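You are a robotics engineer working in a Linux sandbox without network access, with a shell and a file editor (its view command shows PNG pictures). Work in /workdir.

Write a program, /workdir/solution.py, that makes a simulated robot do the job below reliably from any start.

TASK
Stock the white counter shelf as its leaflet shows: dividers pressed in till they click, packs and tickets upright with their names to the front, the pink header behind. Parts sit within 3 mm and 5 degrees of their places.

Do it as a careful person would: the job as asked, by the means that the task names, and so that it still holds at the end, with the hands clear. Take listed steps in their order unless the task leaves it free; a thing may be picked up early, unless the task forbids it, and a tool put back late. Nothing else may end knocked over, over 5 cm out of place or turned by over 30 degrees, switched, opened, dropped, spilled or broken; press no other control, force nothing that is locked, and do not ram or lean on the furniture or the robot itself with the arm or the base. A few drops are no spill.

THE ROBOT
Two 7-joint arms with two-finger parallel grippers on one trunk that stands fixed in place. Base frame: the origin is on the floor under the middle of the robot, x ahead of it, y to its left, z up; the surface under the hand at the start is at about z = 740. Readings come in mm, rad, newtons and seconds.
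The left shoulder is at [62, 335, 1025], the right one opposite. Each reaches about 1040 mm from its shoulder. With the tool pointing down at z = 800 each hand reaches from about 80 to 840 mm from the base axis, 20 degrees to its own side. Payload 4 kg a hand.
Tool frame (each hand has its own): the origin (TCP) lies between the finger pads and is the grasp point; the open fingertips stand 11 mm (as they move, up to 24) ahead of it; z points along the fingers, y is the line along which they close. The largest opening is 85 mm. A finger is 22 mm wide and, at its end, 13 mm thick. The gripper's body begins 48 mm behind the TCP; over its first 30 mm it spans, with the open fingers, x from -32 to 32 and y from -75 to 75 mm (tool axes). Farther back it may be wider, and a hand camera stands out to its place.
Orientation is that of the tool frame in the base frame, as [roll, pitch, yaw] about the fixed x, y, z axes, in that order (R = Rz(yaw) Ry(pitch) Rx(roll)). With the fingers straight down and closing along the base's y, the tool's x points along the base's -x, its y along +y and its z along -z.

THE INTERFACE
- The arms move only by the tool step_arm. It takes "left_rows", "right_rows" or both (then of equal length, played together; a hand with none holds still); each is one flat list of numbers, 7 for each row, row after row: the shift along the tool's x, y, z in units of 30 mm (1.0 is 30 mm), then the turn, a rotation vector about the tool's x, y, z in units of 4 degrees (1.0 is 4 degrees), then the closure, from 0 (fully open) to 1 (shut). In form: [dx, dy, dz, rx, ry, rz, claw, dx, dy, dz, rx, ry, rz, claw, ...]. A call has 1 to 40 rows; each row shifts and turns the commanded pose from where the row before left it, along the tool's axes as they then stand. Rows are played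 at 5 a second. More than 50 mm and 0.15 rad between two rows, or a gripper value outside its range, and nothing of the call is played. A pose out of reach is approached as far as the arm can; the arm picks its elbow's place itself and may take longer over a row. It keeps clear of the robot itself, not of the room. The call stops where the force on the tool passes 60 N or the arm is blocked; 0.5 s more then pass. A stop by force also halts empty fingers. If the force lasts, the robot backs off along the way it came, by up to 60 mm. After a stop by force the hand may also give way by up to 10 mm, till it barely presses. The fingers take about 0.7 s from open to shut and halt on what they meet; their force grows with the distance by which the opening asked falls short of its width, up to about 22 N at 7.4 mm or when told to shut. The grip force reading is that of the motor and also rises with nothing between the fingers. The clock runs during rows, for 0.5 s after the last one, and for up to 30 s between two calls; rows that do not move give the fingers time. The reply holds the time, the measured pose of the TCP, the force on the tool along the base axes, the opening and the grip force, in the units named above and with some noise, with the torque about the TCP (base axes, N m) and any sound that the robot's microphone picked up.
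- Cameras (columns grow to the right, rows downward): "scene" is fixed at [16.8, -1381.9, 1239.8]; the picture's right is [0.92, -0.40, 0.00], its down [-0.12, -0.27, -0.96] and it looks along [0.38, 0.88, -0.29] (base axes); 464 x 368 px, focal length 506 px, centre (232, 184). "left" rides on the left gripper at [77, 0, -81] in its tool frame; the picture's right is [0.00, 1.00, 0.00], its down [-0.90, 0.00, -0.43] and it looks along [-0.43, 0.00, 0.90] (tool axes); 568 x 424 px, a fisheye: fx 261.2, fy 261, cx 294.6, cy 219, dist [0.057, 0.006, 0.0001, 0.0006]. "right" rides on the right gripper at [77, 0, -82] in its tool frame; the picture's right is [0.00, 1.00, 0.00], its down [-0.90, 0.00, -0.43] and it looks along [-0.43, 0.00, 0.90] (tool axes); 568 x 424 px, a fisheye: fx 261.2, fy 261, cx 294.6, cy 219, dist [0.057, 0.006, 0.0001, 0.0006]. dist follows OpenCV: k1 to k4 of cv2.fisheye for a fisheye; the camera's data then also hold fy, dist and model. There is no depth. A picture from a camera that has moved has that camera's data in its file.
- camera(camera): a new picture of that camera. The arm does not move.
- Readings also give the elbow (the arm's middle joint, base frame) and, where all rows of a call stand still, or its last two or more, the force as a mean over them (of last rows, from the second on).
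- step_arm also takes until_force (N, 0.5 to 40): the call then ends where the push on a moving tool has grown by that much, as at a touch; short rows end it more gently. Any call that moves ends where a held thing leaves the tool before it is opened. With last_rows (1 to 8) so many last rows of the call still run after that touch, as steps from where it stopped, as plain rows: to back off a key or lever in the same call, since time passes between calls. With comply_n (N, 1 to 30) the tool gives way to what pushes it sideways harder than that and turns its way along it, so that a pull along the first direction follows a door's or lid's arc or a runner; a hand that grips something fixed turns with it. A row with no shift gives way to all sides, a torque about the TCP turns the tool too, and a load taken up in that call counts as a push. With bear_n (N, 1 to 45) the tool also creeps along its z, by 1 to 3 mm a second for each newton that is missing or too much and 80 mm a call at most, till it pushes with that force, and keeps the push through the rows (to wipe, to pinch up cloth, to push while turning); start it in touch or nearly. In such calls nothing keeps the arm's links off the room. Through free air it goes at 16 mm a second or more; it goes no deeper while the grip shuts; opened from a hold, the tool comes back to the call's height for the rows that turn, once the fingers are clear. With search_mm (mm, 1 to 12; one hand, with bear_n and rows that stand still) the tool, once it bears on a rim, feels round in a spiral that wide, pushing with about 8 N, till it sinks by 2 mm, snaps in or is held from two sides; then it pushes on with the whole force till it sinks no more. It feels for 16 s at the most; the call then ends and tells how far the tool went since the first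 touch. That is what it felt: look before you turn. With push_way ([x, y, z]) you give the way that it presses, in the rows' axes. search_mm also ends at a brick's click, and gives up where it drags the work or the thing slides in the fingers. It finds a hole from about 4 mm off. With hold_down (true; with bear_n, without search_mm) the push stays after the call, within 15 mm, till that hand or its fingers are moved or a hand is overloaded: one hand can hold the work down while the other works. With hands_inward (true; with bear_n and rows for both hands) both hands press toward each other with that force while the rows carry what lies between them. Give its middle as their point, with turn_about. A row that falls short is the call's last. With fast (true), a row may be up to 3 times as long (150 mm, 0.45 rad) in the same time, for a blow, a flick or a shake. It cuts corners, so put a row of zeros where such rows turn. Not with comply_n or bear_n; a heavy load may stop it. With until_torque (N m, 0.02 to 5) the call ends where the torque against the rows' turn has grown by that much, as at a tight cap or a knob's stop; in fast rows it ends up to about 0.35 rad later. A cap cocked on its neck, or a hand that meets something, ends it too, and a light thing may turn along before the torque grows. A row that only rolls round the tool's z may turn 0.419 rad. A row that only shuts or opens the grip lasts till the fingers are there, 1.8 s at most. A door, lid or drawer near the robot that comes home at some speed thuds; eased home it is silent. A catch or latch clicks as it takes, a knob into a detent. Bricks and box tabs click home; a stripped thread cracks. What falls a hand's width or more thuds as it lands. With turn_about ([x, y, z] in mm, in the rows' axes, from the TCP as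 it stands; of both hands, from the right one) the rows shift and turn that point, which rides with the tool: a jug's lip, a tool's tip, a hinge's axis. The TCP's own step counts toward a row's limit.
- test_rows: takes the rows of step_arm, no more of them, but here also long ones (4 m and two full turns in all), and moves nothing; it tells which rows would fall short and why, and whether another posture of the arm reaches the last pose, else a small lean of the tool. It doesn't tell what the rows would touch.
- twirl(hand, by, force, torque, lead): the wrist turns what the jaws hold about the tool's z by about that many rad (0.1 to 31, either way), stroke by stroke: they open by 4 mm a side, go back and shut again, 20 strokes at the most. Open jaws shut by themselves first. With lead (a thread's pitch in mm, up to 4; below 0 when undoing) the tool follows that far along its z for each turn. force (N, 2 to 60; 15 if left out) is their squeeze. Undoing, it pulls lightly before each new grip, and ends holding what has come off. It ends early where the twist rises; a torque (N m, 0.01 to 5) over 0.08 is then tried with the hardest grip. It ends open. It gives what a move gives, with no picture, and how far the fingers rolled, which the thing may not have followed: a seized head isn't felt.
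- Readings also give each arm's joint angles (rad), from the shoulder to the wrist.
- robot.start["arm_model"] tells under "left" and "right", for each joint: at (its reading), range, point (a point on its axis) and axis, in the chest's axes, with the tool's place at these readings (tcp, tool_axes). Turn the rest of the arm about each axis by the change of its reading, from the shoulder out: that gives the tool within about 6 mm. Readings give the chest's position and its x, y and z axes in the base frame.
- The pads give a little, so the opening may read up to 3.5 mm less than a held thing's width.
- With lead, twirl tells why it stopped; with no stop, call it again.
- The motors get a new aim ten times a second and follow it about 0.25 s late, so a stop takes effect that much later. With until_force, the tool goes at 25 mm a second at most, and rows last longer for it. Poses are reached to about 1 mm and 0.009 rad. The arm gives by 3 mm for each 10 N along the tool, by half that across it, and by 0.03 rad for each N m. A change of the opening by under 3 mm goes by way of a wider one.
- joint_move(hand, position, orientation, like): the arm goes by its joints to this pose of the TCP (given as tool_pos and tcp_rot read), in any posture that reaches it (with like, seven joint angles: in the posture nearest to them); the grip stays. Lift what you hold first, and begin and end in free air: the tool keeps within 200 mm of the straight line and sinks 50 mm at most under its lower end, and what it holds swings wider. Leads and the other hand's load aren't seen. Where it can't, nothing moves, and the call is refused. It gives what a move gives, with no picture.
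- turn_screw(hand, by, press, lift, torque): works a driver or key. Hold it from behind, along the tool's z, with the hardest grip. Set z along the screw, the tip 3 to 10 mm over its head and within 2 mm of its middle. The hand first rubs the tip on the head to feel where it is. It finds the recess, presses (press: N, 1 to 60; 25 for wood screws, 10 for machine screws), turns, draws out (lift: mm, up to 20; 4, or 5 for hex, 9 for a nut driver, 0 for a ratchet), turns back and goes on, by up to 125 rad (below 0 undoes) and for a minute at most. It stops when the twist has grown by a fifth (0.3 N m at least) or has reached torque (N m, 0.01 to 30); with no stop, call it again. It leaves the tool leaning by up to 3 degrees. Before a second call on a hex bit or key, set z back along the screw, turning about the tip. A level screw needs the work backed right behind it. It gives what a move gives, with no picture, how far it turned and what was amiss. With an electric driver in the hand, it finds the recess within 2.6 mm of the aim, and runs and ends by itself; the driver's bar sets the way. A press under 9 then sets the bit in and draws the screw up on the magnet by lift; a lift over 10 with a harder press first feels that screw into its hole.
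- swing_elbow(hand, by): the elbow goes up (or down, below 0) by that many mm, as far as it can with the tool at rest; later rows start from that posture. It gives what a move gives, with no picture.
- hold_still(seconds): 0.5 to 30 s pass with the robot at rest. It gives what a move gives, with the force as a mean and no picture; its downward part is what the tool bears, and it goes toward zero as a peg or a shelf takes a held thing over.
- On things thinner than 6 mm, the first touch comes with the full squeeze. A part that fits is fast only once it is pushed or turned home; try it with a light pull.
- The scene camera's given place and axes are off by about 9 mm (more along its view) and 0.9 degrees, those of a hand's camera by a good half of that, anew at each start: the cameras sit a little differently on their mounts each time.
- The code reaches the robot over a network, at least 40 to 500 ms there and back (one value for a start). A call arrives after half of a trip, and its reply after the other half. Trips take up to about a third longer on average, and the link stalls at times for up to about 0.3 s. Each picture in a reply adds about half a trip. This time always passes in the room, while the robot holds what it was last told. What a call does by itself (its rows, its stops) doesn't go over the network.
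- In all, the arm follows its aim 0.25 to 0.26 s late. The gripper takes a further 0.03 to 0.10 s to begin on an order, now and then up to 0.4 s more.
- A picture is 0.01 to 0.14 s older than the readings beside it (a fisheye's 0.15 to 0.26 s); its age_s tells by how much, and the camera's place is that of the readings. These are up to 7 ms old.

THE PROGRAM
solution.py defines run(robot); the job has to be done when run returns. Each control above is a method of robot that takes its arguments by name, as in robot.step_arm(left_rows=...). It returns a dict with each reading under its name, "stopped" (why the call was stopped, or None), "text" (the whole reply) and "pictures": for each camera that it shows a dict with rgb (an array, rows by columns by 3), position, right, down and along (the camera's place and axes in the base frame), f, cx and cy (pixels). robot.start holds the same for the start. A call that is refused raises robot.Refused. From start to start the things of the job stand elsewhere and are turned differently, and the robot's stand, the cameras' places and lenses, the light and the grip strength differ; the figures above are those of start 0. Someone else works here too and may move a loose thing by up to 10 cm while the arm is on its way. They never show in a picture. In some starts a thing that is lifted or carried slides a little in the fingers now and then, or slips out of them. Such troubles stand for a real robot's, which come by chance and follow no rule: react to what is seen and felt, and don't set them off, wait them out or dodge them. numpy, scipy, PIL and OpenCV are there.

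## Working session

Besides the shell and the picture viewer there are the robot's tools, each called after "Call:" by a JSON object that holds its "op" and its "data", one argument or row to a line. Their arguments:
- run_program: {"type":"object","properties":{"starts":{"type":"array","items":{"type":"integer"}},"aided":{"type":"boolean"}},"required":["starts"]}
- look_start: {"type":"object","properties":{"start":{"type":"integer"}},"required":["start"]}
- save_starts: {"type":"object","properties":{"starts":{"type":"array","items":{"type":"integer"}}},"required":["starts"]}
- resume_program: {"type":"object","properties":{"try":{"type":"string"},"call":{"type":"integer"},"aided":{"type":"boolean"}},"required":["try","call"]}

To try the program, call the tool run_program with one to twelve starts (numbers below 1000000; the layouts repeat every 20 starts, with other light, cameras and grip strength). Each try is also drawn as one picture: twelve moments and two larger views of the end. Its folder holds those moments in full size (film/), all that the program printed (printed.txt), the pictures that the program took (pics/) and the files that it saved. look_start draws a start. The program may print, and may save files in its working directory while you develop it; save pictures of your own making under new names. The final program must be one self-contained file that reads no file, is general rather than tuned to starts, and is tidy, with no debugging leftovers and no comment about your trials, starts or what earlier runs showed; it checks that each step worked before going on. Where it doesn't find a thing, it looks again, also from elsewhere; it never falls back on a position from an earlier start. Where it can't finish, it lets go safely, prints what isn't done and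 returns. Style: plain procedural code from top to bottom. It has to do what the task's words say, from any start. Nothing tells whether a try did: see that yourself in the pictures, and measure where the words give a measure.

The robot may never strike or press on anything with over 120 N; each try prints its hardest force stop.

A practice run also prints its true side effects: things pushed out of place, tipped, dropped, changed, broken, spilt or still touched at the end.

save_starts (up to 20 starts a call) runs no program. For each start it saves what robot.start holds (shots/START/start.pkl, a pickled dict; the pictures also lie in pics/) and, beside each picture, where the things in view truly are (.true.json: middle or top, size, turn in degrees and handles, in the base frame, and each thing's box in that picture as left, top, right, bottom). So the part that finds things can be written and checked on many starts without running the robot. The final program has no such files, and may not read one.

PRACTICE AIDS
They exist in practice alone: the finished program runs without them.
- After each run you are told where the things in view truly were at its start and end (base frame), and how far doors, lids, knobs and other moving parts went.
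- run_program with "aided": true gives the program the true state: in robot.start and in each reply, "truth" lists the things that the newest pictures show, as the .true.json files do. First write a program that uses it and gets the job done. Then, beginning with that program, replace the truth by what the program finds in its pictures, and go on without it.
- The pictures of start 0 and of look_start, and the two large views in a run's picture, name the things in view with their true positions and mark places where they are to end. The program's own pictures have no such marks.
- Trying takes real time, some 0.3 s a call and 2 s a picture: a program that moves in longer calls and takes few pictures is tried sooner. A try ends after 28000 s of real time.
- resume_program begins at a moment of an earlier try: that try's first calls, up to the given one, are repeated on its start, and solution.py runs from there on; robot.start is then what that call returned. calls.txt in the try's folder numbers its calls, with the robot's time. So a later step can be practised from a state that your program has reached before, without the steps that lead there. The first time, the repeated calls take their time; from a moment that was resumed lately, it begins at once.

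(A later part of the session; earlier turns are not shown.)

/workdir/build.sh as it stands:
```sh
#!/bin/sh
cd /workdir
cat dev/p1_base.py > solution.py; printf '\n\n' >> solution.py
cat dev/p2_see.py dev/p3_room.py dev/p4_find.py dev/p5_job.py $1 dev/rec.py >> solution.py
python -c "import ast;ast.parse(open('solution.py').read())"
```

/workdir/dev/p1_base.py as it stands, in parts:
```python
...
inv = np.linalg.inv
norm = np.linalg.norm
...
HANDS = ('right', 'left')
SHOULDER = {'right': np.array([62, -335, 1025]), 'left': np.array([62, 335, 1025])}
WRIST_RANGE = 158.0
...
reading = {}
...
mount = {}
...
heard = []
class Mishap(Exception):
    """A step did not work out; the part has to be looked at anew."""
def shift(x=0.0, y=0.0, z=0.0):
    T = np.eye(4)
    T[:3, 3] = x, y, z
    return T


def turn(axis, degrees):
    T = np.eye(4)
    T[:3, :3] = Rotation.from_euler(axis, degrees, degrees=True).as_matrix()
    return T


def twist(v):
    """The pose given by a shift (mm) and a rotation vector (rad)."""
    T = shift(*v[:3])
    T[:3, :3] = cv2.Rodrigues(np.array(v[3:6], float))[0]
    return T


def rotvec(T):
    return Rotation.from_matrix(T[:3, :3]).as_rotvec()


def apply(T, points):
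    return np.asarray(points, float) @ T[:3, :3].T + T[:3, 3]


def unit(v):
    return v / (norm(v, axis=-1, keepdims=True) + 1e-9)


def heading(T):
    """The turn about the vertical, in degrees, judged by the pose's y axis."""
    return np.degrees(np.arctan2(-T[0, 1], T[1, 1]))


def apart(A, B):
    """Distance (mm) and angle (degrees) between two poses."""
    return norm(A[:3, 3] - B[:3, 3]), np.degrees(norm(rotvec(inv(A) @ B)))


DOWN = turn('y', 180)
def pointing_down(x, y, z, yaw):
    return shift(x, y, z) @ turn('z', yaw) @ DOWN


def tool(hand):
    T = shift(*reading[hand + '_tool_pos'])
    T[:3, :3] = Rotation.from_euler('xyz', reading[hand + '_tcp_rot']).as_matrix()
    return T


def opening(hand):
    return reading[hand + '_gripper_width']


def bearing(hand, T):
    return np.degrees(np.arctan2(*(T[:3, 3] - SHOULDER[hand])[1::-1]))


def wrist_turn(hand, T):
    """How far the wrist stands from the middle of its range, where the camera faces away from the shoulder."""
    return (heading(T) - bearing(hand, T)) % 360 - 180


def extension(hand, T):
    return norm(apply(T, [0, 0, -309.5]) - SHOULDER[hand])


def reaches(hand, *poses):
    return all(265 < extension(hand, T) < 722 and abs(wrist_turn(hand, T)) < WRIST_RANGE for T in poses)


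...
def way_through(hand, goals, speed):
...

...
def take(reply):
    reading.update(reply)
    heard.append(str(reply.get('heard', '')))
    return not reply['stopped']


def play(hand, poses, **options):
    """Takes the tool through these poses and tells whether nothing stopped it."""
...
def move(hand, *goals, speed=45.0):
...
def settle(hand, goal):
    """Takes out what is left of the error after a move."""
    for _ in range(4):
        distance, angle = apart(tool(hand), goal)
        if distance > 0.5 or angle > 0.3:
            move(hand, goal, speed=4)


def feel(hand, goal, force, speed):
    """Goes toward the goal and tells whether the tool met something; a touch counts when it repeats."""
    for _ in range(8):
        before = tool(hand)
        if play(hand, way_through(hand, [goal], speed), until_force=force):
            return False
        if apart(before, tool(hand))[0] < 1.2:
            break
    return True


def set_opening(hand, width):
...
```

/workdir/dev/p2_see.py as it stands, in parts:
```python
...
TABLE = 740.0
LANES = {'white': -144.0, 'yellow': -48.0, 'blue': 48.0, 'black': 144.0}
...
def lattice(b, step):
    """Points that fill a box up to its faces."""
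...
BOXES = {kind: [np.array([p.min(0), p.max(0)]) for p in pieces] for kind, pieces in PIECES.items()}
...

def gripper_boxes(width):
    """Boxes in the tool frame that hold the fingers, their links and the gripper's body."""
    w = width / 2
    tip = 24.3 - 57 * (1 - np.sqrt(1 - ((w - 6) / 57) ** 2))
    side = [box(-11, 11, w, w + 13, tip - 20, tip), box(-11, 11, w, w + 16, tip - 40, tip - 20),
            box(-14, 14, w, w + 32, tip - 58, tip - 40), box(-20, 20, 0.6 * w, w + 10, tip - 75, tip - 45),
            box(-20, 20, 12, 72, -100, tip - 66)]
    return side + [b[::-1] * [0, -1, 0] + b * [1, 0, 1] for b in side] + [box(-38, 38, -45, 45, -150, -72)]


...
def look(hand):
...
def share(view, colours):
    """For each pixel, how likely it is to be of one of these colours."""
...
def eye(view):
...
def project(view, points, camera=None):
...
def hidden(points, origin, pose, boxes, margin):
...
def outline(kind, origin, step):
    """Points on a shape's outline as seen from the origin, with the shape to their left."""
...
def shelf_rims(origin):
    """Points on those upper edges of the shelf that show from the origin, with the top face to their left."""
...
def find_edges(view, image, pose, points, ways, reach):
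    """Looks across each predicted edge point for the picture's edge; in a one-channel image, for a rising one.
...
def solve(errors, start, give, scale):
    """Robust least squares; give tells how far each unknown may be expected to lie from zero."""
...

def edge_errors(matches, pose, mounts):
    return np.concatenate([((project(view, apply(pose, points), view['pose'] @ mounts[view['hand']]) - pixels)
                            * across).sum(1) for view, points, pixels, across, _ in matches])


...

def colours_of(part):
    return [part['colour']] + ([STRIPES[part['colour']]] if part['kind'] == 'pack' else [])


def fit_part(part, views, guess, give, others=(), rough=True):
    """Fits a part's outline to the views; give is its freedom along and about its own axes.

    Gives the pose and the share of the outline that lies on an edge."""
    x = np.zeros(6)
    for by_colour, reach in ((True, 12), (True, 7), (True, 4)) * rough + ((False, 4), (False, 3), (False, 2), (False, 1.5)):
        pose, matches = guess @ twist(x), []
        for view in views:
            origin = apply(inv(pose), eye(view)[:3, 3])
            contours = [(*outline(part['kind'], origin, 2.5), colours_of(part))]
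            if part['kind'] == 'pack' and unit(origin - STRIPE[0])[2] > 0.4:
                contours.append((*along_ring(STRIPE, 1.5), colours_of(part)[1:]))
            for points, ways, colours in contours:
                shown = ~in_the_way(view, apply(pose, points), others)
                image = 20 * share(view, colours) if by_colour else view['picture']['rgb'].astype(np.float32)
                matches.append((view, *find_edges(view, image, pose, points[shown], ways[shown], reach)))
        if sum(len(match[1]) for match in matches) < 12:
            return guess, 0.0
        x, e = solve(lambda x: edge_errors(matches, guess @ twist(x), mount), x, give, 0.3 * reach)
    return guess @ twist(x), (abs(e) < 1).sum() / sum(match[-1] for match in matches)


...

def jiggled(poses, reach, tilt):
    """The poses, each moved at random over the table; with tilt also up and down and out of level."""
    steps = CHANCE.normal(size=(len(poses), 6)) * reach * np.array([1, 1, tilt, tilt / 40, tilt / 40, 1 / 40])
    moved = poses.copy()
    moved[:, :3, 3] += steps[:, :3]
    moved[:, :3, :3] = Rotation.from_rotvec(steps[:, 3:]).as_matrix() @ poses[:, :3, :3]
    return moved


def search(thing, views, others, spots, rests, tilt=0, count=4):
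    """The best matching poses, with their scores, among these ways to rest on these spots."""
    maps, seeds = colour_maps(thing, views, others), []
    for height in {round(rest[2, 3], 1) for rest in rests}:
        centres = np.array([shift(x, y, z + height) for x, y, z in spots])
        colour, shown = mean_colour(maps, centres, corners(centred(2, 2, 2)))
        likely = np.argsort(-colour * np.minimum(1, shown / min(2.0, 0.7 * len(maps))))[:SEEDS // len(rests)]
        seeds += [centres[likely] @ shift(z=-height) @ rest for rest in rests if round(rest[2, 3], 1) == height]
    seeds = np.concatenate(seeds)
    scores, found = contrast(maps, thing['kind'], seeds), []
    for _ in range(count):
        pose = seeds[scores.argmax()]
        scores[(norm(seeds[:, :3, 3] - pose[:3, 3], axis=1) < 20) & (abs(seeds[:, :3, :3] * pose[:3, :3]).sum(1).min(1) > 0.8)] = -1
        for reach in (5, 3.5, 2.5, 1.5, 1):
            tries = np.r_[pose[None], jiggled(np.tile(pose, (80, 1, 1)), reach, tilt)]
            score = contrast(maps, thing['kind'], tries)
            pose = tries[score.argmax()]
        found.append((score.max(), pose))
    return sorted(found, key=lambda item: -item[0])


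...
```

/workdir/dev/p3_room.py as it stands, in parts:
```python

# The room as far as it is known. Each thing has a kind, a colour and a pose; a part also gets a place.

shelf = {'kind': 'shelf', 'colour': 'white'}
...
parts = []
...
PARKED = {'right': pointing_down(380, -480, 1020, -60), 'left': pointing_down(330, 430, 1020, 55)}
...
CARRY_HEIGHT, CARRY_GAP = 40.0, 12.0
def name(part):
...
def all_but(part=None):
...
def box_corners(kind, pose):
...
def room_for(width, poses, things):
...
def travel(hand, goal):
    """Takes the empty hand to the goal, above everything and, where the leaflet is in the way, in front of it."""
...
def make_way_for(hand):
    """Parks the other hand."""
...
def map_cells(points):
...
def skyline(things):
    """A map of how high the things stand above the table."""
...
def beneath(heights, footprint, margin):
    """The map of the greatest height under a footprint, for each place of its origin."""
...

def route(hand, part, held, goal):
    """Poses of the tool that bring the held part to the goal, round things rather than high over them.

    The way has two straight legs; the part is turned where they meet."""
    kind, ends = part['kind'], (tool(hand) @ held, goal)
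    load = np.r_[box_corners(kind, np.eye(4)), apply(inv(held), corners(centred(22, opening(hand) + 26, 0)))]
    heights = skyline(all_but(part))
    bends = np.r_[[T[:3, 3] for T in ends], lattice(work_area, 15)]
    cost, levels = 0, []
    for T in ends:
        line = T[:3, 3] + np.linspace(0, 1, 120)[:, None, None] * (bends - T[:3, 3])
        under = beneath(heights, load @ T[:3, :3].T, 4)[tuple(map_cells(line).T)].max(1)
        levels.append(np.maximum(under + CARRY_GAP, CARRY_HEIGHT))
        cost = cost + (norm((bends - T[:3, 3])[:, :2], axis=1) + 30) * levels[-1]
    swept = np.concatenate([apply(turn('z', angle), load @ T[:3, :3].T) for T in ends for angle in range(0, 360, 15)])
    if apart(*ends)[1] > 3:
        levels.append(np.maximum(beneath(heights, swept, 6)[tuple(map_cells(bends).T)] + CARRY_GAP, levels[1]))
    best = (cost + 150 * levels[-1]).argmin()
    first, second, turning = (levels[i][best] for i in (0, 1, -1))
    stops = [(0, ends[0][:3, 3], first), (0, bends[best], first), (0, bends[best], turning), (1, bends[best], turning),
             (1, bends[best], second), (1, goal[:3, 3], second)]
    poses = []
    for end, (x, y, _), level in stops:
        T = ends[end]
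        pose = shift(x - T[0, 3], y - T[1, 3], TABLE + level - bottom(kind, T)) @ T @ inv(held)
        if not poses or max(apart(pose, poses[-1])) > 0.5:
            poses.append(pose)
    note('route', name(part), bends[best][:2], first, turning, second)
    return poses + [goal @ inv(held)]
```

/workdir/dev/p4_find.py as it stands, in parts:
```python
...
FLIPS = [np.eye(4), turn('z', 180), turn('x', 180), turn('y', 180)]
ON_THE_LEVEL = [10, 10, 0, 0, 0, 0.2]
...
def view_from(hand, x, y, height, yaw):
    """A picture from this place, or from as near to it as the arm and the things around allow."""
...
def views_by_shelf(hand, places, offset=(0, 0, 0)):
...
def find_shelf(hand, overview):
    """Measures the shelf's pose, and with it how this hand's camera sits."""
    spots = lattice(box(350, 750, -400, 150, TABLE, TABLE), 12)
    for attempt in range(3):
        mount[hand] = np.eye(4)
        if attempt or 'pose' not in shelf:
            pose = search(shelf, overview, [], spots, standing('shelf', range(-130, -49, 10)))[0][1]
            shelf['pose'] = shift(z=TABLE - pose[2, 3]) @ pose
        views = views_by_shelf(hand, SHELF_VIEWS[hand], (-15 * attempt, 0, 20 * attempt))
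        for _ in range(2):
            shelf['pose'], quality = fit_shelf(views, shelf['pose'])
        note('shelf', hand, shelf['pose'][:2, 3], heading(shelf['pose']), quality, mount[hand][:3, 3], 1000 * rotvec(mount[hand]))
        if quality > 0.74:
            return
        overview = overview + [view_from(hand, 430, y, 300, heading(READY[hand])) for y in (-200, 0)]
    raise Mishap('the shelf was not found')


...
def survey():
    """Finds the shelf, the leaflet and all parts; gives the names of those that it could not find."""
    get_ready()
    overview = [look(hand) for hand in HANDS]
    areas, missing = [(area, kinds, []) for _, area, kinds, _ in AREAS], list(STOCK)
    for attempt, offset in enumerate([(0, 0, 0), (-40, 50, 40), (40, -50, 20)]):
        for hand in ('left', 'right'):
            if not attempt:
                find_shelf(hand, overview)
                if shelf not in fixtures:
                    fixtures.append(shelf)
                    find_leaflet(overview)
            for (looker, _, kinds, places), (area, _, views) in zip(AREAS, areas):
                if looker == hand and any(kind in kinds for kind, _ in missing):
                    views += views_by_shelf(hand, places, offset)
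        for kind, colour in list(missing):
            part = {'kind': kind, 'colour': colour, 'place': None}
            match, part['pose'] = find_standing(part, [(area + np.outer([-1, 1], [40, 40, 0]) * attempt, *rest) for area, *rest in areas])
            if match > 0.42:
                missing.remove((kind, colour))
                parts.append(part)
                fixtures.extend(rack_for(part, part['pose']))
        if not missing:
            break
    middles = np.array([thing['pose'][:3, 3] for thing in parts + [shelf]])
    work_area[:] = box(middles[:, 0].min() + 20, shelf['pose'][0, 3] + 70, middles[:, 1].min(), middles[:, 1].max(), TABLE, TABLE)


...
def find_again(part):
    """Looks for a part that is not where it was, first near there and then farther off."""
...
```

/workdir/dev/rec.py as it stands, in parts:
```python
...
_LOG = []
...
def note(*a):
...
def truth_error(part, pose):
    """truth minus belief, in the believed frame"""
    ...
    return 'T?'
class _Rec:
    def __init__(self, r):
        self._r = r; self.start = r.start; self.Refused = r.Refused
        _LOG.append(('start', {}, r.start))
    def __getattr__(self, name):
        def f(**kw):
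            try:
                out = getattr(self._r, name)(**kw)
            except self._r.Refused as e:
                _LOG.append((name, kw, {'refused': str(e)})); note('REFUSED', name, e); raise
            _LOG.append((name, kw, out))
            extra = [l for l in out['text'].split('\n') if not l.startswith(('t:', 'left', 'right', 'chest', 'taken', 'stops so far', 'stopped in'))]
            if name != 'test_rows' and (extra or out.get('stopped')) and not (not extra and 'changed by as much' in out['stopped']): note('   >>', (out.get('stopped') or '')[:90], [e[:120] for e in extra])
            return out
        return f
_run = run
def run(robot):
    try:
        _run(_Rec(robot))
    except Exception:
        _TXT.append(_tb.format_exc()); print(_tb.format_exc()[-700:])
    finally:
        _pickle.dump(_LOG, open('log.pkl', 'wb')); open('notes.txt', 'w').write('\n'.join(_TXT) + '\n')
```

```bash
cd /workdir && python - <<'E'
import re
def sub(f,a,b,n=1):
    s=open(f).read(); assert a in s,(f,a); open(f,'w').write(s.replace(a,b,n))
p='dev/p1_base.py'
sub(p,"return np.degrees(np.arctan2(-T[0, 1], T[1, 1]))","return np.degrees(np.arctan2(-T[..., 0, 1], T[..., 1, 1]))")
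sub(p,"return np.degrees(np.arctan2(*(T[:3, 3] - SHOULDER[hand])[1::-1]))","return np.degrees(np.arctan2(T[..., 1, 3] - SHOULDER[hand][1], T[..., 0, 3] - SHOULDER[hand][0]))")
sub(p,"return norm(apply(T, [0, 0, -309.5]) - SHOULDER[hand])","return norm(T[..., :3, 3] - 309.5 * T[..., :3, 2] - SHOULDER[hand], axis=-1)")
sub(p,'''def reaches(hand, *poses):
    return all(265 < extension(hand, T) < 722 and abs(wrist_turn(hand, T)) < WRIST_RANGE for T in poses)
''','''def in_reach(hand, T):
    return (265 < extension(hand, T)) & (extension(hand, T) < 722) & (abs(wrist_turn(hand, T)) < WRIST_RANGE)


def reaches(hand, *poses):
    return in_reach(hand, np.array(poses)).all()
''')
sub(p,'''def apart(A, B):''','''def tilt(T):
    """How far the pose's z axis stands from upright, in degrees."""
    return np.degrees(np.arccos(np.clip(T[2, 2], -1, 1)))


def apart(A, B):''')
sub(p,'''    heard.append(str(reply.get('heard', '')))
''','''    heard.append(str(reply.get('heard', '')))
    if 'left the tool' in (reply['stopped'] or ''):
        raise Mishap('the part slipped out of the fingers')
''')
sub(p,'''    for _ in range(4):
        distance, angle = apart(tool(hand), goal)
        if distance > 0.5 or angle > 0.3:
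            move(hand, goal, speed=4)
''','''    for _ in range(4):
        distance, angle = apart(tool(hand), goal)
        if distance > 0.6 or angle > 0.3:
            move(hand, goal, speed=6)
''')
sub(p,'''        if play(hand, way_through(hand, [goal], speed), until_force=force):
            return False
''','''        if play(hand, way_through(hand, [goal], speed), until_force=force):
            return False
''')
p='dev/p2_see.py'
s=open(p).read()
a=s.index('def edge_errors'); b=s.index('def colours_of')
s=s[:a]+'''def edge_errors(matches, pose, mounted=None):
    return np.concatenate([((project(view, apply(pose, points), mounted if mounted is None else view['pose'] @ mounted) - pixels)
                            * across).sum(1) for view, points, pixels, across, _ in matches])


def in_the_way(view, points, others):
    """Which of the points lie behind one of the other things, or next to its outline."""
    origin = eye(view)[:3, 3]
    blocked = np.zeros(len(points), bool)
    for other in others:
        if norm(other['pose'][:2, 3] - points[:, :2], axis=1).min(initial=1e9) < 320:
            blocked |= hidden(points + 2 * unit(origin - points), origin, other['pose'], BOXES[other['kind']], 1.0)
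    return blocked


def fit_shelf(views, guess, others=(), calibrate=False):
    """Fits the shelf's pose to one hand's views and, with calibrate, also how its camera sits on its mount.

    The outline against the wood gives the rough fit, the rims the fine one."""
    hand, x = views[0]['hand'], np.zeros(12)
    mounted, give = mount[hand], np.r_[30, 30, 0, 0, 0, 0.2, calibrate * np.array([3, 3, 5, 0.007, 0.007, 0.007])]
    for rough, reach in ((True, 20), (True, 10), (True, 5), (False, 3), (False, 3), (False, 2), (False, 1.5)):
        pose, matches = guess @ twist(x), []
        for view in views:
            origin = apply(inv(pose), eye(view)[:3, 3])
            if rough:
                points, ways = outline('shelf', origin, 4)
                image = -20 * share(view, ['wood'])
            else:
                points, ways = shelf_rims(origin)
                image = view['picture']['rgb'][..., 2].astype(np.float32)
            shown = ~in_the_way(view, apply(pose, points), others)
            matches.append((view, *find_edges(view, image, pose, points[shown], ways[shown], reach)))
        if sum(len(match[1]) for match in matches) < 30:
            return guess, 0.0
        x, e = solve(lambda x: edge_errors(matches, guess @ twist(x), mounted @ twist(x[6:])), x, give, 0.25 * reach)
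        mount[hand] = mounted @ twist(x[6:])
        for view in views * calibrate:
            view.pop('clear', None)
    return guess @ twist(x), (abs(e) < 1).sum() / sum(match[-1] for match in matches)


'''+s[b:]
s=s.replace("edge_errors(matches, guess @ twist(x), mount), x","edge_errors(matches, guess @ twist(x)), x")
s=s.replace("def jiggled(poses, reach, tilt):","def jiggled(poses, reach, loose):").replace("with tilt also up","if loose, also up").replace("np.array([1, 1, tilt, tilt / 40, tilt / 40, 1 / 40])","np.array([1, 1, loose, loose / 40, loose / 40, 1 / 40])").replace("rests, tilt=0, count=4)","rests, loose=False, count=4)").replace("(80, 1, 1)), reach, tilt)","(80, 1, 1)), reach, loose)")
open(p,'w').write(s)

p='dev/p3_room.py'
sub(p,'''        cost = cost + (norm((bends - T[:3, 3])[:, :2], axis=1) + 30) * levels[-1]
''','''        there = np.tile(T @ inv(held), (len(bends), 1, 1))
        there[:, :2, 3] += (bends - T[:3, 3])[:, :2]
        cost = cost + (norm((bends - T[:3, 3])[:, :2], axis=1) + 30) * levels[-1] + 1e6 * ~in_reach(hand, there)
''')
sub(p,"def route(hand, part, held, goal):","def route(part, goal):")
sub(p,"    kind, ends = part['kind'], (tool(hand) @ held, goal)\n","    kind, hand, held = part['kind'], part['hand'], part['held']\n    ends = tool(hand) @ held, goal\n")
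sub(p,"# The room as far as it is known. Each thing has a kind, a colour and a pose; a part also gets a place.",
"# The room as far as it is known. Each thing has a kind, a colour and a pose. A part also gets a place,\n# and while it is carried, the hand and its pose in that hand's tool frame.")
p='dev/p4_find.py'
sub(p,"shelf['pose'], quality = fit_shelf(views, shelf['pose'])","shelf['pose'], quality = fit_shelf(views, shelf['pose'], parts, calibrate=True)")
sub(p,"part = {'kind': kind, 'colour': colour, 'place': None}","part = {'kind': kind, 'colour': colour, 'place': None, 'hand': None}")
E
cat > dev/p5_job.py <<'E'


# Handling the parts.

# For each kind: the turn that lays the fingers' line across the part, its width there, the room that the
# open fingers may leave, and places for the TCP in the part's frame, the best first.
GRIPS = {'divider': (90, 3.0, (20, 11), [(0, 0, 22), (0, 20, 22), (0, -20, 22)]),
         'pack': (0, 43.5, (18, 10, 5), [(0, 0, 38), (15, 0, 38), (-15, 0, 38)]),
         'ticket': (90, 56.0, (9,), [(0, -3.5, 18)]),
         'header': (0, 4.0, (20,), [(0, 0, 24)])}
# How far above its seat a part may come to rest on a rim.
RIM = {'divider': 17.0, 'ticket': 11.0, 'header': 16.0}
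HOVER = {'divider': 40, 'pack': 36, 'ticket': 36, 'header': 44}
PACK_SHORT, PUSH_LEAN = 6.0, 18.0
ATTEMPTS = 8


def places_of(part):
    """The places that the leaflet shows for such a part, in the shelf's frame, in the order of filling."""
    u = LANES.get(part['colour'])
    return {'divider': [(96, 0, 37), (0, 0, 37), (-96, 0, 37)], 'pack': [(u, 29, 55.75), (u, -29, 55.75)],
            'ticket': [(u, -75, 29)], 'header': [(0, 68, 106)]}[part['kind']]


def seats(part):
    """The poses in which a part is where it belongs."""
    return [shelf['pose'] @ shift(*part['place']) @ flip for flip in FLIPS[:2 if part['kind'] in ('divider', 'header') else 1]]


def nearest_seat(part):
    return min(seats(part), key=lambda seat: apart(seat, part['pose'])[1])


def is_seated(part):
    distance, angle = apart(part['pose'], nearest_seat(part))
    return not part['hand'] and distance < 2.2 and angle < 3.5 and part.get('clicked', part['kind'] != 'divider')


def grips_of(kind):
    """Ways to hold a part, as the tool's pose in the part's frame and the opening to come with."""
    across, width, spares, points = GRIPS[kind]
    return [(shift(*point) @ turn('z', across + half) @ DOWN, width + spare)
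            for point in points for spare in spares for half in (0, 180)]


def choose_grip(hand, part, goals):
    """The grip with enough room that this hand can take here and bring to one of the goals, or None."""
    best, best_score = None, 0
    for i, (grip, width) in enumerate(grips_of(part['kind'])):
        T = part['pose'] @ grip
        ends = [goal for goal in goals if reaches(hand, goal @ grip, shift(z=30) @ goal @ grip)]
        if ends and tilt(T) > 130 and reaches(hand, T, shift(z=HOVER[part['kind']]) @ T):
            goal = min(ends, key=lambda goal: abs(wrist_turn(hand, goal @ grip) - wrist_turn(hand, T)))
            room = room_for(width, [T], all_but(part))
            wrists = abs(wrist_turn(hand, T)) + abs(wrist_turn(hand, goal @ grip))
            score = min(room, 4) + 0.02 * min(room, 30) + 4 - 0.15 * (i // 2) - 0.002 * wrists
            if room > -1 and score > best_score:
                best, best_score = (grip, width, goal), score
    return best


def still_held(part):
    return part['hand'] and 0.5 * part['width'] < opening(part['hand']) < part['width'] + 4


def check_held(part):
    part['pose'] = tool(part['hand']) @ part['held']
    if not still_held(part):
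        raise Mishap(f'the {name(part)} is not in the fingers')


def pick_up(hand, part, grip, width, goal):
    """Grips the part after a last look from just above it."""
    kind = part['kind']
    make_way_for(hand)
    set_opening(hand, width)
    for _ in range(3):
        travel(hand, shift(z=HOVER[kind]) @ part['pose'] @ grip)
        give = [0.7, 5, 0, 0, 0, 0.05] if kind == 'header' else ON_THE_LEVEL
        pose, quality = fit_part(part, [look(hand)], part['pose'], give, all_but(part), rough=kind == 'pack')
        change = max(apart(pose, part['pose']))
        note('hover', name(part), (inv(part['pose']) @ pose)[:3, 3], heading(inv(part['pose']) @ pose), quality, truth_error(part, pose))
        if quality < 0.5:
            raise Mishap(f'the {name(part)} is not where it was')
        part['pose'] = pose
        if change < 4:
            break
    T = part['pose'] @ grip
    settle(hand, shift(z=HOVER[kind]) @ T)
    if feel(hand, T, 5, 4):
        raise Mishap(f'the fingers met something at the {name(part)}')
    settle(hand, T)
    off = inv(tool(hand)) @ T
    part.update(hand=hand, goal=goal, width=GRIPS[kind][1], held=twist([off[0, 3], 0, off[2, 3], 0, rotvec(off)[1], 0]) @ inv(grip))
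    part.pop('clicked', None)
    set_opening(hand, 0)
    check_held(part)


def measure_held(part):
    """Measures how the part sits between the pads, where it may slide and swing; it has to show its face."""
    check_held(part)
    hand, held = part['hand'], part['held']
    if part['width'] > 10:
        view, along = look(hand), abs(held[:3, :3].T).round()
        give = np.r_[along @ [0.8, 0, 4], along @ [0, 0.02, 0]]
        fits = [fit_part(part, [view], shift(z=-slid) @ part['pose'], give, rough=False) for slid in (0, 4, 8, 12)]
        pose, quality = max(fits, key=lambda fit: fit[1] + 0.04 * (fit is fits[0]))
        note('held', name(part), (inv(tool(hand)) @ pose - held)[:3, 3], np.degrees(rotvec(inv(tool(hand)) @ pose @ inv(held))), np.array([f[1] for f in fits]), truth_error(part, pose))
        if quality > 0.45:
            part['held'] = inv(tool(hand)) @ pose


def carry(part, goal):
    move(part['hand'], *route(part, goal), speed=30)
    measure_held(part)


def let_go(part):
    """Opens the fingers a little and draws them back off the part."""
    check_held(part)
    hand, part['hand'] = part['hand'], None
    set_opening(hand, part['width'] + (4.5 if part['kind'] == 'pack' else 9))
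    move(hand, tool(hand) @ shift(z=-38), speed=5)


def set_down(part, pose):
    """Lowers the part until it stands."""
    hand, aim = part['hand'], pose @ inv(part['held'])
    if not feel(hand, shift(z=12) @ aim, 5, 3):
        settle(hand, shift(z=12) @ aim)
    touched = feel(hand, shift(z=-6) @ aim, 3, 1)
    note('set down', touched, (inv(pose) @ tool(hand) @ part['held'])[:3, 3], truth_error(part, pose))
    if not touched or tool(hand)[2, 3] > aim[2, 3] + 11:
        raise Mishap(f'the {name(part)} does not stand where it should')
    part['held'] = inv(tool(hand)) @ shift(z=aim[2, 3] - tool(hand)[2, 3]) @ tool(hand) @ part['held']
    let_go(part)


def put_in_lane(part):
    """Brings a pack in over the lane's front and stands it short of its seat, to leave room for the rear finger."""
    hand, seat = part['hand'], seats(part)[0]
    short, lift = seat @ shift(y=-PACK_SHORT), shift(z=CARRY_HEIGHT - 20)
    carry(part, lift @ seat @ shift(y=-108 - part['place'][1]))
    settle(hand, lift @ seat @ shift(y=-108 - part['place'][1]) @ inv(part['held']))
    if feel(hand, lift @ short @ inv(part['held']), 8, 5):
        raise Mishap(f'the {name(part)} met something')
    set_down(part, short)


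def stands_short(part):
    off = inv(nearest_seat(part)) @ part['pose']
    return part['kind'] == 'pack' and -13 < off[1, 3] < 1 and abs(off[::2, 3]).max() < 2 and tilt(off) < 5 and abs(heading(off)) < 10


def push_home(part):
    """Slides a pack back to its seat with the fingertips, low on its front so that it does not tip."""
    hand, seat = 'right', seats(part)[0]
    make_way_for(hand)
    set_opening(hand, 26)
    fingers = shift(0, -22, -18) @ turn('x', PUSH_LEAN) @ turn('z', -90) @ DOWN @ shift(-11, 0, -fingertip(26))
    before = seat @ shift(y=(inv(seat) @ part['pose'])[1, 3] - 7) @ fingers
    travel(hand, shift(z=25) @ before)
    if feel(hand, before, 5, 5) or feel(hand, seat @ fingers, 6, 1.5):
        raise Mishap(f'the fingers met something at the {name(part)}')
    note('pushed', name(part), (inv(seat) @ tool(hand) @ inv(fingers))[:3, 3], truth_error(part, seat))
    part['pose'] = seat
    move(hand, before, shift(z=70) @ before, speed=15)


def put_in_slot(part):
    """Lowers a divider, ticket or header into its groove or slot, feeling for the mouth, and presses it home."""
    kind, hand = part['kind'], part['hand']
    seat = min(seats(part), key=lambda seat: apart(seat, part['goal'])[1])
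    axes, above = shelf['pose'][:3, :3], RIM[kind] + 13
    carry(part, shift(*axes @ [0, -8 if kind == 'divider' else 0, above]) @ seat)
    for du, dv in ((0, 0), (0, 1), (1.2, 0), (-1.2, 0), (0, -1), (0, 2.2), (0, -2.2), (2.4, 0), (-2.4, 0)):
        aim = shift(*axes @ [du, dv + 0.6 * (kind == 'divider'), 0]) @ seat @ inv(part['held'])
        move(hand, shift(z=above) @ aim, speed=6)
        settle(hand, shift(z=above) @ aim)
        heard.clear()
        feel(hand, shift(z=-4) @ aim, 4, 1)
        gap = tool(hand)[2, 3] - aim[2, 3]
        note('mouth', name(part), du, dv, gap, (inv(shelf['pose']) @ tool(hand) @ part['held'])[:3, 3] - part['place'], truth_error(part, seat))
        if gap < RIM[kind] - 2:
            feel(hand, shift(z=-gap - 6) @ tool(hand), 12 if kind == 'divider' else 6, 1)
            part['clicked'] = kind != 'divider' or 'snap' in ' '.join(heard)
            note('home', name(part), tool(hand)[2, 3] - aim[2, 3], heard, truth_error(part, seat))
            if part['clicked'] and tool(hand)[2, 3] - aim[2, 3] < RIM[kind] - 3:
                let_go(part)
                part['pose'] = seat
                return
        move(hand, shift(z=above) @ tool(hand) @ shift(z=gap), speed=6)
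        measure_held(part)
    raise Mishap(f'the {name(part)} did not go in')


def free_spots(part):
    """Poses on the bare table, the nearest first, that the right hand reaches with ease."""
    heights = beneath(skyline(all_but(part)), box_corners(part['kind'], part['pose']) - part['pose'][:3, 3], 32)
    spots = [spot for spot in lattice(work_area, 15) if heights[tuple(map_cells(spot))] < 1
             and extension('right', pointing_down(*spot[:2], TABLE + 110, 0)) < 700]
    spots.sort(key=lambda spot: norm(spot - part['pose'][:3, 3]))
    return [shift(*spot[:2] - part['pose'][:2, 3]) @ part['pose'] for spot in spots]


def take_hold(part):
    """Picks the part up, for its seat if the right hand can, else for a spot where it then can."""
    choice = choose_grip('right', part, seats(part))
    if choice:
        return pick_up('right', part, *choice)
    for spot in free_spots(part)[:30]:
        goals = [spot @ turn('z', angle) for angle in (0, 45, -45, 90, -90)]
        goals = [goal for goal in goals if choose_grip('right', dict(part, pose=goal), seats(part))]
        for hand in HANDS:
            choice = choose_grip(hand, part, goals)
            if choice:
                return pick_up(hand, part, *choice)
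    raise Mishap(f'no hand can take the {name(part)}')


def inspect(part):
    """Measures how a part sits after it was put in."""
    seat = nearest_seat(part)
    x, y, z = seat[:3, 3]
    views = [view_from('right', x - 35, y + dy, z - TABLE + 85, -25) for dy in (-75, 45)]
    pose, quality = fit_shelf(views, shelf['pose'], parts)
    note('shelf check', (inv(shelf['pose']) @ pose)[:2, 3], heading(inv(shelf['pose']) @ pose), quality)
    fits = [fit_part(part, views, seat @ shift(y=dv), [3, 3, 1, 0.03, 0.01, 0.05], all_but(part), rough=False) for dv in (0, -4, 4, -8)]
    pose, quality = max(fits, key=lambda fit: fit[1] + 0.04 * (fit is fits[0]))
    note('inspect', name(part), (inv(seat) @ pose)[:3, 3], np.degrees(rotvec(inv(seat) @ pose)), np.array([f[1] for f in fits]), 'TRUE', truth_error(part, seat))
    part['pose'] = pose
    if quality < 0.4:
        raise Mishap(f'the {name(part)} is not seen in its place')


def advance(part):
    """Takes the next step that brings the part toward its seat."""
    if not part['hand']:
        if stands_short(part):
            push_home(part)
            inspect(part)
        else:
            take_hold(part)
    elif min(apart(part['goal'], seat)[0] for seat in seats(part)) > 20:
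        carry(part, shift(z=20) @ part['goal'])
        set_down(part, part['goal'])
    elif part['kind'] == 'pack':
        put_in_lane(part)
    else:
        put_in_slot(part)
        inspect(part)


def raise_hands():
    for hand in HANDS:
        if tool(hand)[2, 3] < TABLE + 140:
            play(hand, way_through(hand, [shift(z=TABLE + 140 - tool(hand)[2, 3]) @ tool(hand)], 15))


def recover(part):
    """After a mishap, finds out where the part is now."""
    if part['hand'] and not still_held(part):
        hand, part['hand'] = part['hand'], None
        part['pose'] = tool(hand) @ part['held']
        note('DROPPED', name(part), part['pose'][:3, 3], truth_now(part))
        set_opening(hand, opening(hand) + 8)
    raise_hands()
    if not part['hand'] and not find_again(part):
        raise Mishap(f'the {name(part)} was not found')


def put_in(part):
    """Brings one part to its seat, whatever happens on the way."""
    for attempt in range(ATTEMPTS):
        try:
            if attempt:
                recover(part)
            for _ in range(8):
                if is_seated(part):
                    return
                advance(part)
        except (Mishap, robot.Refused) as mishap:
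            note('MISHAP', mishap)
            if 'not found' in str(mishap) or 'no hand' in str(mishap): break


def run(the_robot):
    global robot
    robot = the_robot
    reading.update(robot.start)
    survey()
    for kind in ('divider', 'pack', 'ticket', 'header'):
        waiting = [part for part in parts if part['kind'] == kind]
        while waiting:
            taken = [other['place'] for other in parts]
            free = [(next(place for place in places_of(part) if place not in taken), part) for part in waiting]
            place, part = min(free, key=lambda item: (-item[0][1], norm(apply(inv(shelf['pose']), item[1]['pose'][:3, 3]) - [60, -160, 0])))
            waiting = [other for other in waiting if other is not part]
            part['place'] = place
            put_in(part)
            if not is_seated(part):
                print(f'Not done: the {name(part)} is not in its place.')
                if part['hand']:
                    return
    views_by_shelf('right', [(-30, -90, 210, -20), (-30, 90, 210, 0)])
    travel('right', PARKED['right'])
E
python - <<'E'
def sub(f,a,b,n=1):
    s=open(f).read(); assert a in s,(f,a); open(f,'w').write(s.replace(a,b,n))
sub('/workdir/dev/p2_see.py','''def gripper_boxes(width):
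    """Boxes in the tool frame that hold the fingers, their links and the gripper's body."""
    w = width / 2
    tip = 24.3 - 57 * (1 - np.sqrt(1 - ((w - 6) / 57) ** 2))
''','''def fingertip(width):
    """How far the fingertips stand ahead of the TCP at this opening."""
    return 24.3 - 57 * (1 - np.sqrt(1 - ((width / 2 - 6) / 57) ** 2))


def gripper_boxes(width):
    """Boxes in the tool frame that hold the fingers, their links and the gripper's body."""
    w, tip = width / 2, fingertip(width)
''')
sub('/workdir/dev/rec.py','class _Rec:','''def truth_now(part):
    for m, kw, r in reversed(_LOG[-3:]):
        c = [t for t in r.get('truth', []) if part['kind'] in t['name'] and (part['kind'] in ('divider', 'header') or part['colour'] in t['name'])]
        if c:
            t = min(c, key=lambda t: norm(np.subtract(t['centre'], part['pose'][:3, 3])))
            return 'NOW %s yaw %s tilt %s' % (t['centre'], t['yaw'], t['tilt'])
    return 'NOW ?'
import time as _time
class _Rec:''')
sub('/workdir/dev/rec.py',"    try:\n        _run(_Rec(robot))","    t0 = _time.time()\n    try:\n        _run(_Rec(robot))")
sub('/workdir/dev/rec.py',"    finally:\n","    finally:\n        note('END real', _time.time() - t0, 'cpu', _time.process_time(), 'sim', reading.get('t'))\n")
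E
./build.sh
```

```text
(no output)
```

Call:
{"op": "run_program", "data": {
  "starts": [7,6,3,1],
  "aided": true
}}

```text
start 7: the program ran to its end; ended at 2529 s after 1000 calls; force stops 0; side effects: none; picture: runs/014_start7/film.png
truly, at the start (base frame, mm): counter shelf middle [481.0, -108.0, 785.0], turned -90.0 degrees; white travel pack middle [639.0, 264.0, 776.0], turned -108.0 degrees; white travel pack middle [397.0, -395.0, 776.0], turned 141.0 degrees; white lane ticket middle [287.0, 47.0, 766.0], turned -90.0 degrees; yellow travel pack middle [549.0, -498.0, 776.0], turned 98.0 degrees; yellow travel pack middle [355.0, 163.0, 776.0], turned 92.0 degrees; yellow lane ticket middle [287.0, 198.0, 766.0], turned -90.0 degrees; blue travel pack middle [430.0, -511.0, 776.0], turned 72.0 degrees; blue travel pack middle [540.0, 195.0, 776.0], turned -72.0 degrees; blue lane ticket middle [287.0, -27.0, 766.0], turned -90.0 degrees; black travel pack middle [453.0, 275.0, 776.0], turned 91.0 degrees; black travel pack middle [593.0, -382.0, 776.0], turned -115.0 degrees; black lane ticket middle [287.0, 123.0, 766.0], turned -90.0 degrees; pink header board middle [292.0, -425.0, 779.0], turned -90.0 degrees; lane divider middle [287.0, -133.0, 766.0], turned -101.0 degrees; lane divider middle [307.0, -188.0, 766.0], turned -78.0 degrees
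truly, at the end (base frame, mm): counter shelf middle [482.0, -108.0, 785.0], turned -90.0 degrees; white travel pack middle [454.0, 37.0, 796.0], turned -89.0 degrees; white travel pack middle [511.0, 36.0, 796.0], turned -90.0 degrees; white lane ticket middle [381.0, 35.0, 741.0], turned -89.0 degrees; yellow travel pack middle [455.0, -59.0, 796.0], turned -89.0 degrees; yellow travel pack middle [512.0, -59.0, 796.0], turned -90.0 degrees; yellow lane ticket middle [420.0, -60.0, 773.0], turned -90.0 degrees; blue travel pack middle [514.0, -157.0, 796.0], turned -91.0 degrees; blue travel pack middle [455.0, -157.0, 796.0], turned -89.0 degrees; blue lane ticket middle [410.0, -156.0, 769.0], turned -90.0 degrees; black travel pack middle [456.0, -253.0, 796.0], turned -89.0 degrees; black travel pack middle [514.0, -251.0, 796.0], turned -89.0 degrees; black lane ticket middle [410.0, -253.0, 769.0], turned -90.0 degrees; pink header board middle [292.0, -425.0, 779.0], turned -90.0 degrees; lane divider middle [484.0, -108.0, 777.0], turned -90.0 degrees; lane divider middle [485.0, -204.0, 777.0], turned -90.0 degrees
Not done: the divider is not in its place.
Not done: the divider is not in its place.
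Not done: the divider is not in its place.
Not done: the white ticket is not in its place.
Not done: the black ticket is not in its place.
Not done: the yellow ticket is not in its place.
Not done: the pink header is not in its place.

start 6: the program ran to its end; ended at 2189 s after 926 calls; force stops 0; side effects: none; picture: runs/014_start6/film.png
truly, at the start (base frame, mm): counter shelf middle [610.0, -97.0, 785.0], turned -88.0 degrees; white travel pack middle [678.0, 326.0, 776.0], turned -116.0 degrees; white travel pack middle [501.0, -383.0, 776.0], turned -39.0 degrees; white lane ticket middle [387.0, 48.0, 766.0], turned -90.0 degrees; yellow travel pack middle [684.0, -509.0, 776.0], turned 77.0 degrees; yellow travel pack middle [527.0, 187.0, 776.0], turned -65.0 degrees; yellow lane ticket middle [387.0, 198.0, 766.0], turned -90.0 degrees; blue travel pack middle [567.0, -516.0, 776.0], turned -91.0 degrees; blue travel pack middle [615.0, 198.0, 776.0], turned -94.0 degrees; blue lane ticket middle [387.0, -27.0, 766.0], turned -90.0 degrees; black travel pack middle [547.0, 313.0, 776.0], turned 115.0 degrees; black travel pack middle [625.0, -373.0, 776.0], turned -70.0 degrees; black lane ticket middle [387.0, 123.0, 766.0], turned -90.0 degrees; pink header board middle [392.0, -425.0, 779.0], turned -90.0 degrees; lane divider middle [439.0, -128.0, 766.0], turned -110.0 degrees; lane divider middle [446.0, -190.0, 766.0], turned -102.0 degrees
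truly, at the end (base frame, mm): counter shelf middle [612.0, -97.0, 785.0], turned -88.0 degrees; white travel pack middle [580.0, 46.0, 796.0], turned -88.0 degrees; white travel pack middle [637.0, 49.0, 796.0], turned -88.0 degrees; white lane ticket middle [543.0, -243.0, 769.0], turned -88.0 degrees; yellow travel pack middle [583.0, -51.0, 796.0], turned -88.0 degrees; yellow travel pack middle [641.0, -48.0, 796.0], turned -88.0 degrees; yellow lane ticket middle [538.0, -51.0, 769.0], turned -88.0 degrees; blue travel pack middle [643.0, -144.0, 796.0], turned -88.0 degrees; blue travel pack middle [586.0, -147.0, 796.0], turned -88.0 degrees; blue lane ticket middle [541.0, -147.0, 769.0], turned -88.0 degrees; black travel pack middle [589.0, -242.0, 796.0], turned -88.0 degrees; black travel pack middle [647.0, -241.0, 796.0], turned -88.0 degrees; black lane ticket middle [387.0, 122.0, 766.0], turned -89.0 degrees; pink header board middle [681.0, -95.0, 846.0], turned -88.0 degrees; lane divider middle [614.0, -97.0, 777.0], turned -88.0 degrees; lane divider middle [616.0, -193.0, 777.0], turned -88.0 degrees
Not done: the divider is not in its place.

start 3: the program ran to its end; ended at 2493 s after 929 calls; force stops 0; side effects: none; picture: runs/014_start3/film.png
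truly, at the start (base frame, mm): counter shelf middle [574.0, -143.0, 785.0], turned -89.0 degrees; white travel pack middle [681.0, 212.0, 776.0], turned -87.0 degrees; white travel pack middle [480.0, -413.0, 776.0], turned -105.0 degrees; white lane ticket middle [337.0, -2.0, 766.0], turned -90.0 degrees; yellow travel pack middle [701.0, -479.0, 776.0], turned 79.0 degrees; yellow travel pack middle [399.0, 118.0, 776.0], turned -88.0 degrees; yellow lane ticket middle [337.0, 148.0, 766.0], turned -90.0 degrees; blue travel pack middle [600.0, -523.0, 776.0], turned -94.0 degrees; blue travel pack middle [531.0, 148.0, 776.0], turned -58.0 degrees; blue lane ticket middle [337.0, -77.0, 766.0], turned -90.0 degrees; black travel pack middle [475.0, 278.0, 776.0], turned -134.0 degrees; black travel pack middle [623.0, -405.0, 776.0], turned 104.0 degrees; black lane ticket middle [337.0, 73.0, 766.0], turned -90.0 degrees; pink header board middle [342.0, -475.0, 779.0], turned -90.0 degrees; lane divider middle [353.0, -184.0, 766.0], turned -92.0 degrees; lane divider middle [402.0, -254.0, 766.0], turned -101.0 degrees
truly, at the end (base frame, mm): counter shelf middle [575.0, -143.0, 785.0], turned -89.0 degrees; white travel pack middle [681.0, 212.0, 776.0], turned -87.0 degrees; white travel pack middle [602.0, 1.0, 796.0], turned -89.0 degrees; white lane ticket middle [499.0, -1.0, 769.0], turned -89.0 degrees; yellow travel pack middle [547.0, -97.0, 796.0], turned -89.0 degrees; yellow travel pack middle [605.0, -97.0, 796.0], turned -89.0 degrees; yellow lane ticket middle [501.0, -96.0, 769.0], turned -89.0 degrees; blue travel pack middle [607.0, -189.0, 796.0], turned -89.0 degrees; blue travel pack middle [549.0, -192.0, 796.0], turned -89.0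 degrees; blue lane ticket middle [503.0, -193.0, 769.0], turned 91.0 degrees; black travel pack middle [551.0, -289.0, 796.0], turned -89.0 degrees; black travel pack middle [608.0, -286.0, 796.0], turned -89.0 degrees; black lane ticket middle [506.0, -289.0, 769.0], turned -89.0 degrees; pink header board middle [645.0, -142.0, 846.0], turned -89.0 degrees; lane divider middle [577.0, -143.0, 777.0], turned -89.0 degrees; lane divider middle [580.0, -239.0, 778.0], turned -89.0 degrees
Not done: the divider is not in its place.
Not done: the divider is not in its place.
Not done: the divider is not in its place.
Not done: the yellow pack is not in its place.
Not done: the black ticket is not in its place.

start 1: the program ran to its end; ended at 2456 s after 1004 calls; force stops 0; side effects: none; picture: runs/014_start1/film.png
truly, at the start (base frame, mm): counter shelf middle [503.0, -94.0, 785.0], turned -90.0 degrees; white travel pack middle [621.0, 264.0, 776.0], turned -115.0 degrees; white travel pack middle [394.0, -350.0, 776.0], turned -96.0 degrees; white lane ticket middle [287.0, 48.0, 766.0], turned -90.0 degrees; yellow travel pack middle [617.0, -472.0, 776.0], turned -109.0 degrees; yellow travel pack middle [364.0, 120.0, 776.0], turned -100.0 degrees; yellow lane ticket middle [287.0, 198.0, 766.0], turned -90.0 degrees; blue travel pack middle [531.0, -500.0, 776.0], turned -87.0 degrees; blue travel pack middle [522.0, 168.0, 776.0], turned -87.0 degrees; blue lane ticket middle [287.0, -27.0, 766.0], turned -90.0 degrees; black travel pack middle [444.0, 289.0, 776.0], turned 139.0 degrees; black travel pack middle [529.0, -371.0, 776.0], turned -90.0 degrees; black lane ticket middle [287.0, 123.0, 766.0], turned -90.0 degrees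; pink header board middle [292.0, -425.0, 779.0], turned -90.0 degrees; lane divider middle [306.0, -114.0, 766.0], turned -66.0 degrees; lane divider middle [312.0, -197.0, 766.0], turned -101.0 degrees
truly, at the end (base frame, mm): counter shelf middle [505.0, -94.0, 785.0], turned -90.0 degrees; white travel pack middle [621.0, 264.0, 776.0], turned -115.0 degrees; white travel pack middle [534.0, -143.0, 796.0], turned -90.0 degrees; white lane ticket middle [405.0, 51.0, 741.0], turned -90.0 degrees; yellow travel pack middle [477.0, -47.0, 796.0], turned -90.0 degrees; yellow travel pack middle [536.0, -48.0, 796.0], turned -90.0 degrees; yellow lane ticket middle [432.0, -47.0, 769.0], turned -90.0 degrees; blue travel pack middle [531.0, -500.0, 776.0], turned -87.0 degrees; blue travel pack middle [476.0, -143.0, 796.0], turned -90.0 degrees; blue lane ticket middle [433.0, -143.0, 769.0], turned -90.0 degrees; black travel pack middle [476.0, -240.0, 796.0], turned -90.0 degrees; black travel pack middle [535.0, -240.0, 796.0], turned -90.0 degrees; black lane ticket middle [287.0, 122.0, 766.0], turned -90.0 degrees; pink header board middle [292.0, -425.0, 779.0], turned -90.0 degrees; lane divider middle [508.0, -94.0, 777.0], turned -90.0 degrees; lane divider middle [508.0, -190.0, 777.0], turned -90.0 degrees
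Not done: the divider is not in its place.
Not done: the divider is not in its place.
Not done: the divider is not in its place.
Not done: the white pack is not in its place.
Not done: the yellow pack is not in its place.
Not done: the black pack is not in its place.
Not done: the white pack is not in its place.
Not done: the white ticket is not in its place.
Not done: the black ticket is not in its place.
Not done: the pink header is not in its place.
```

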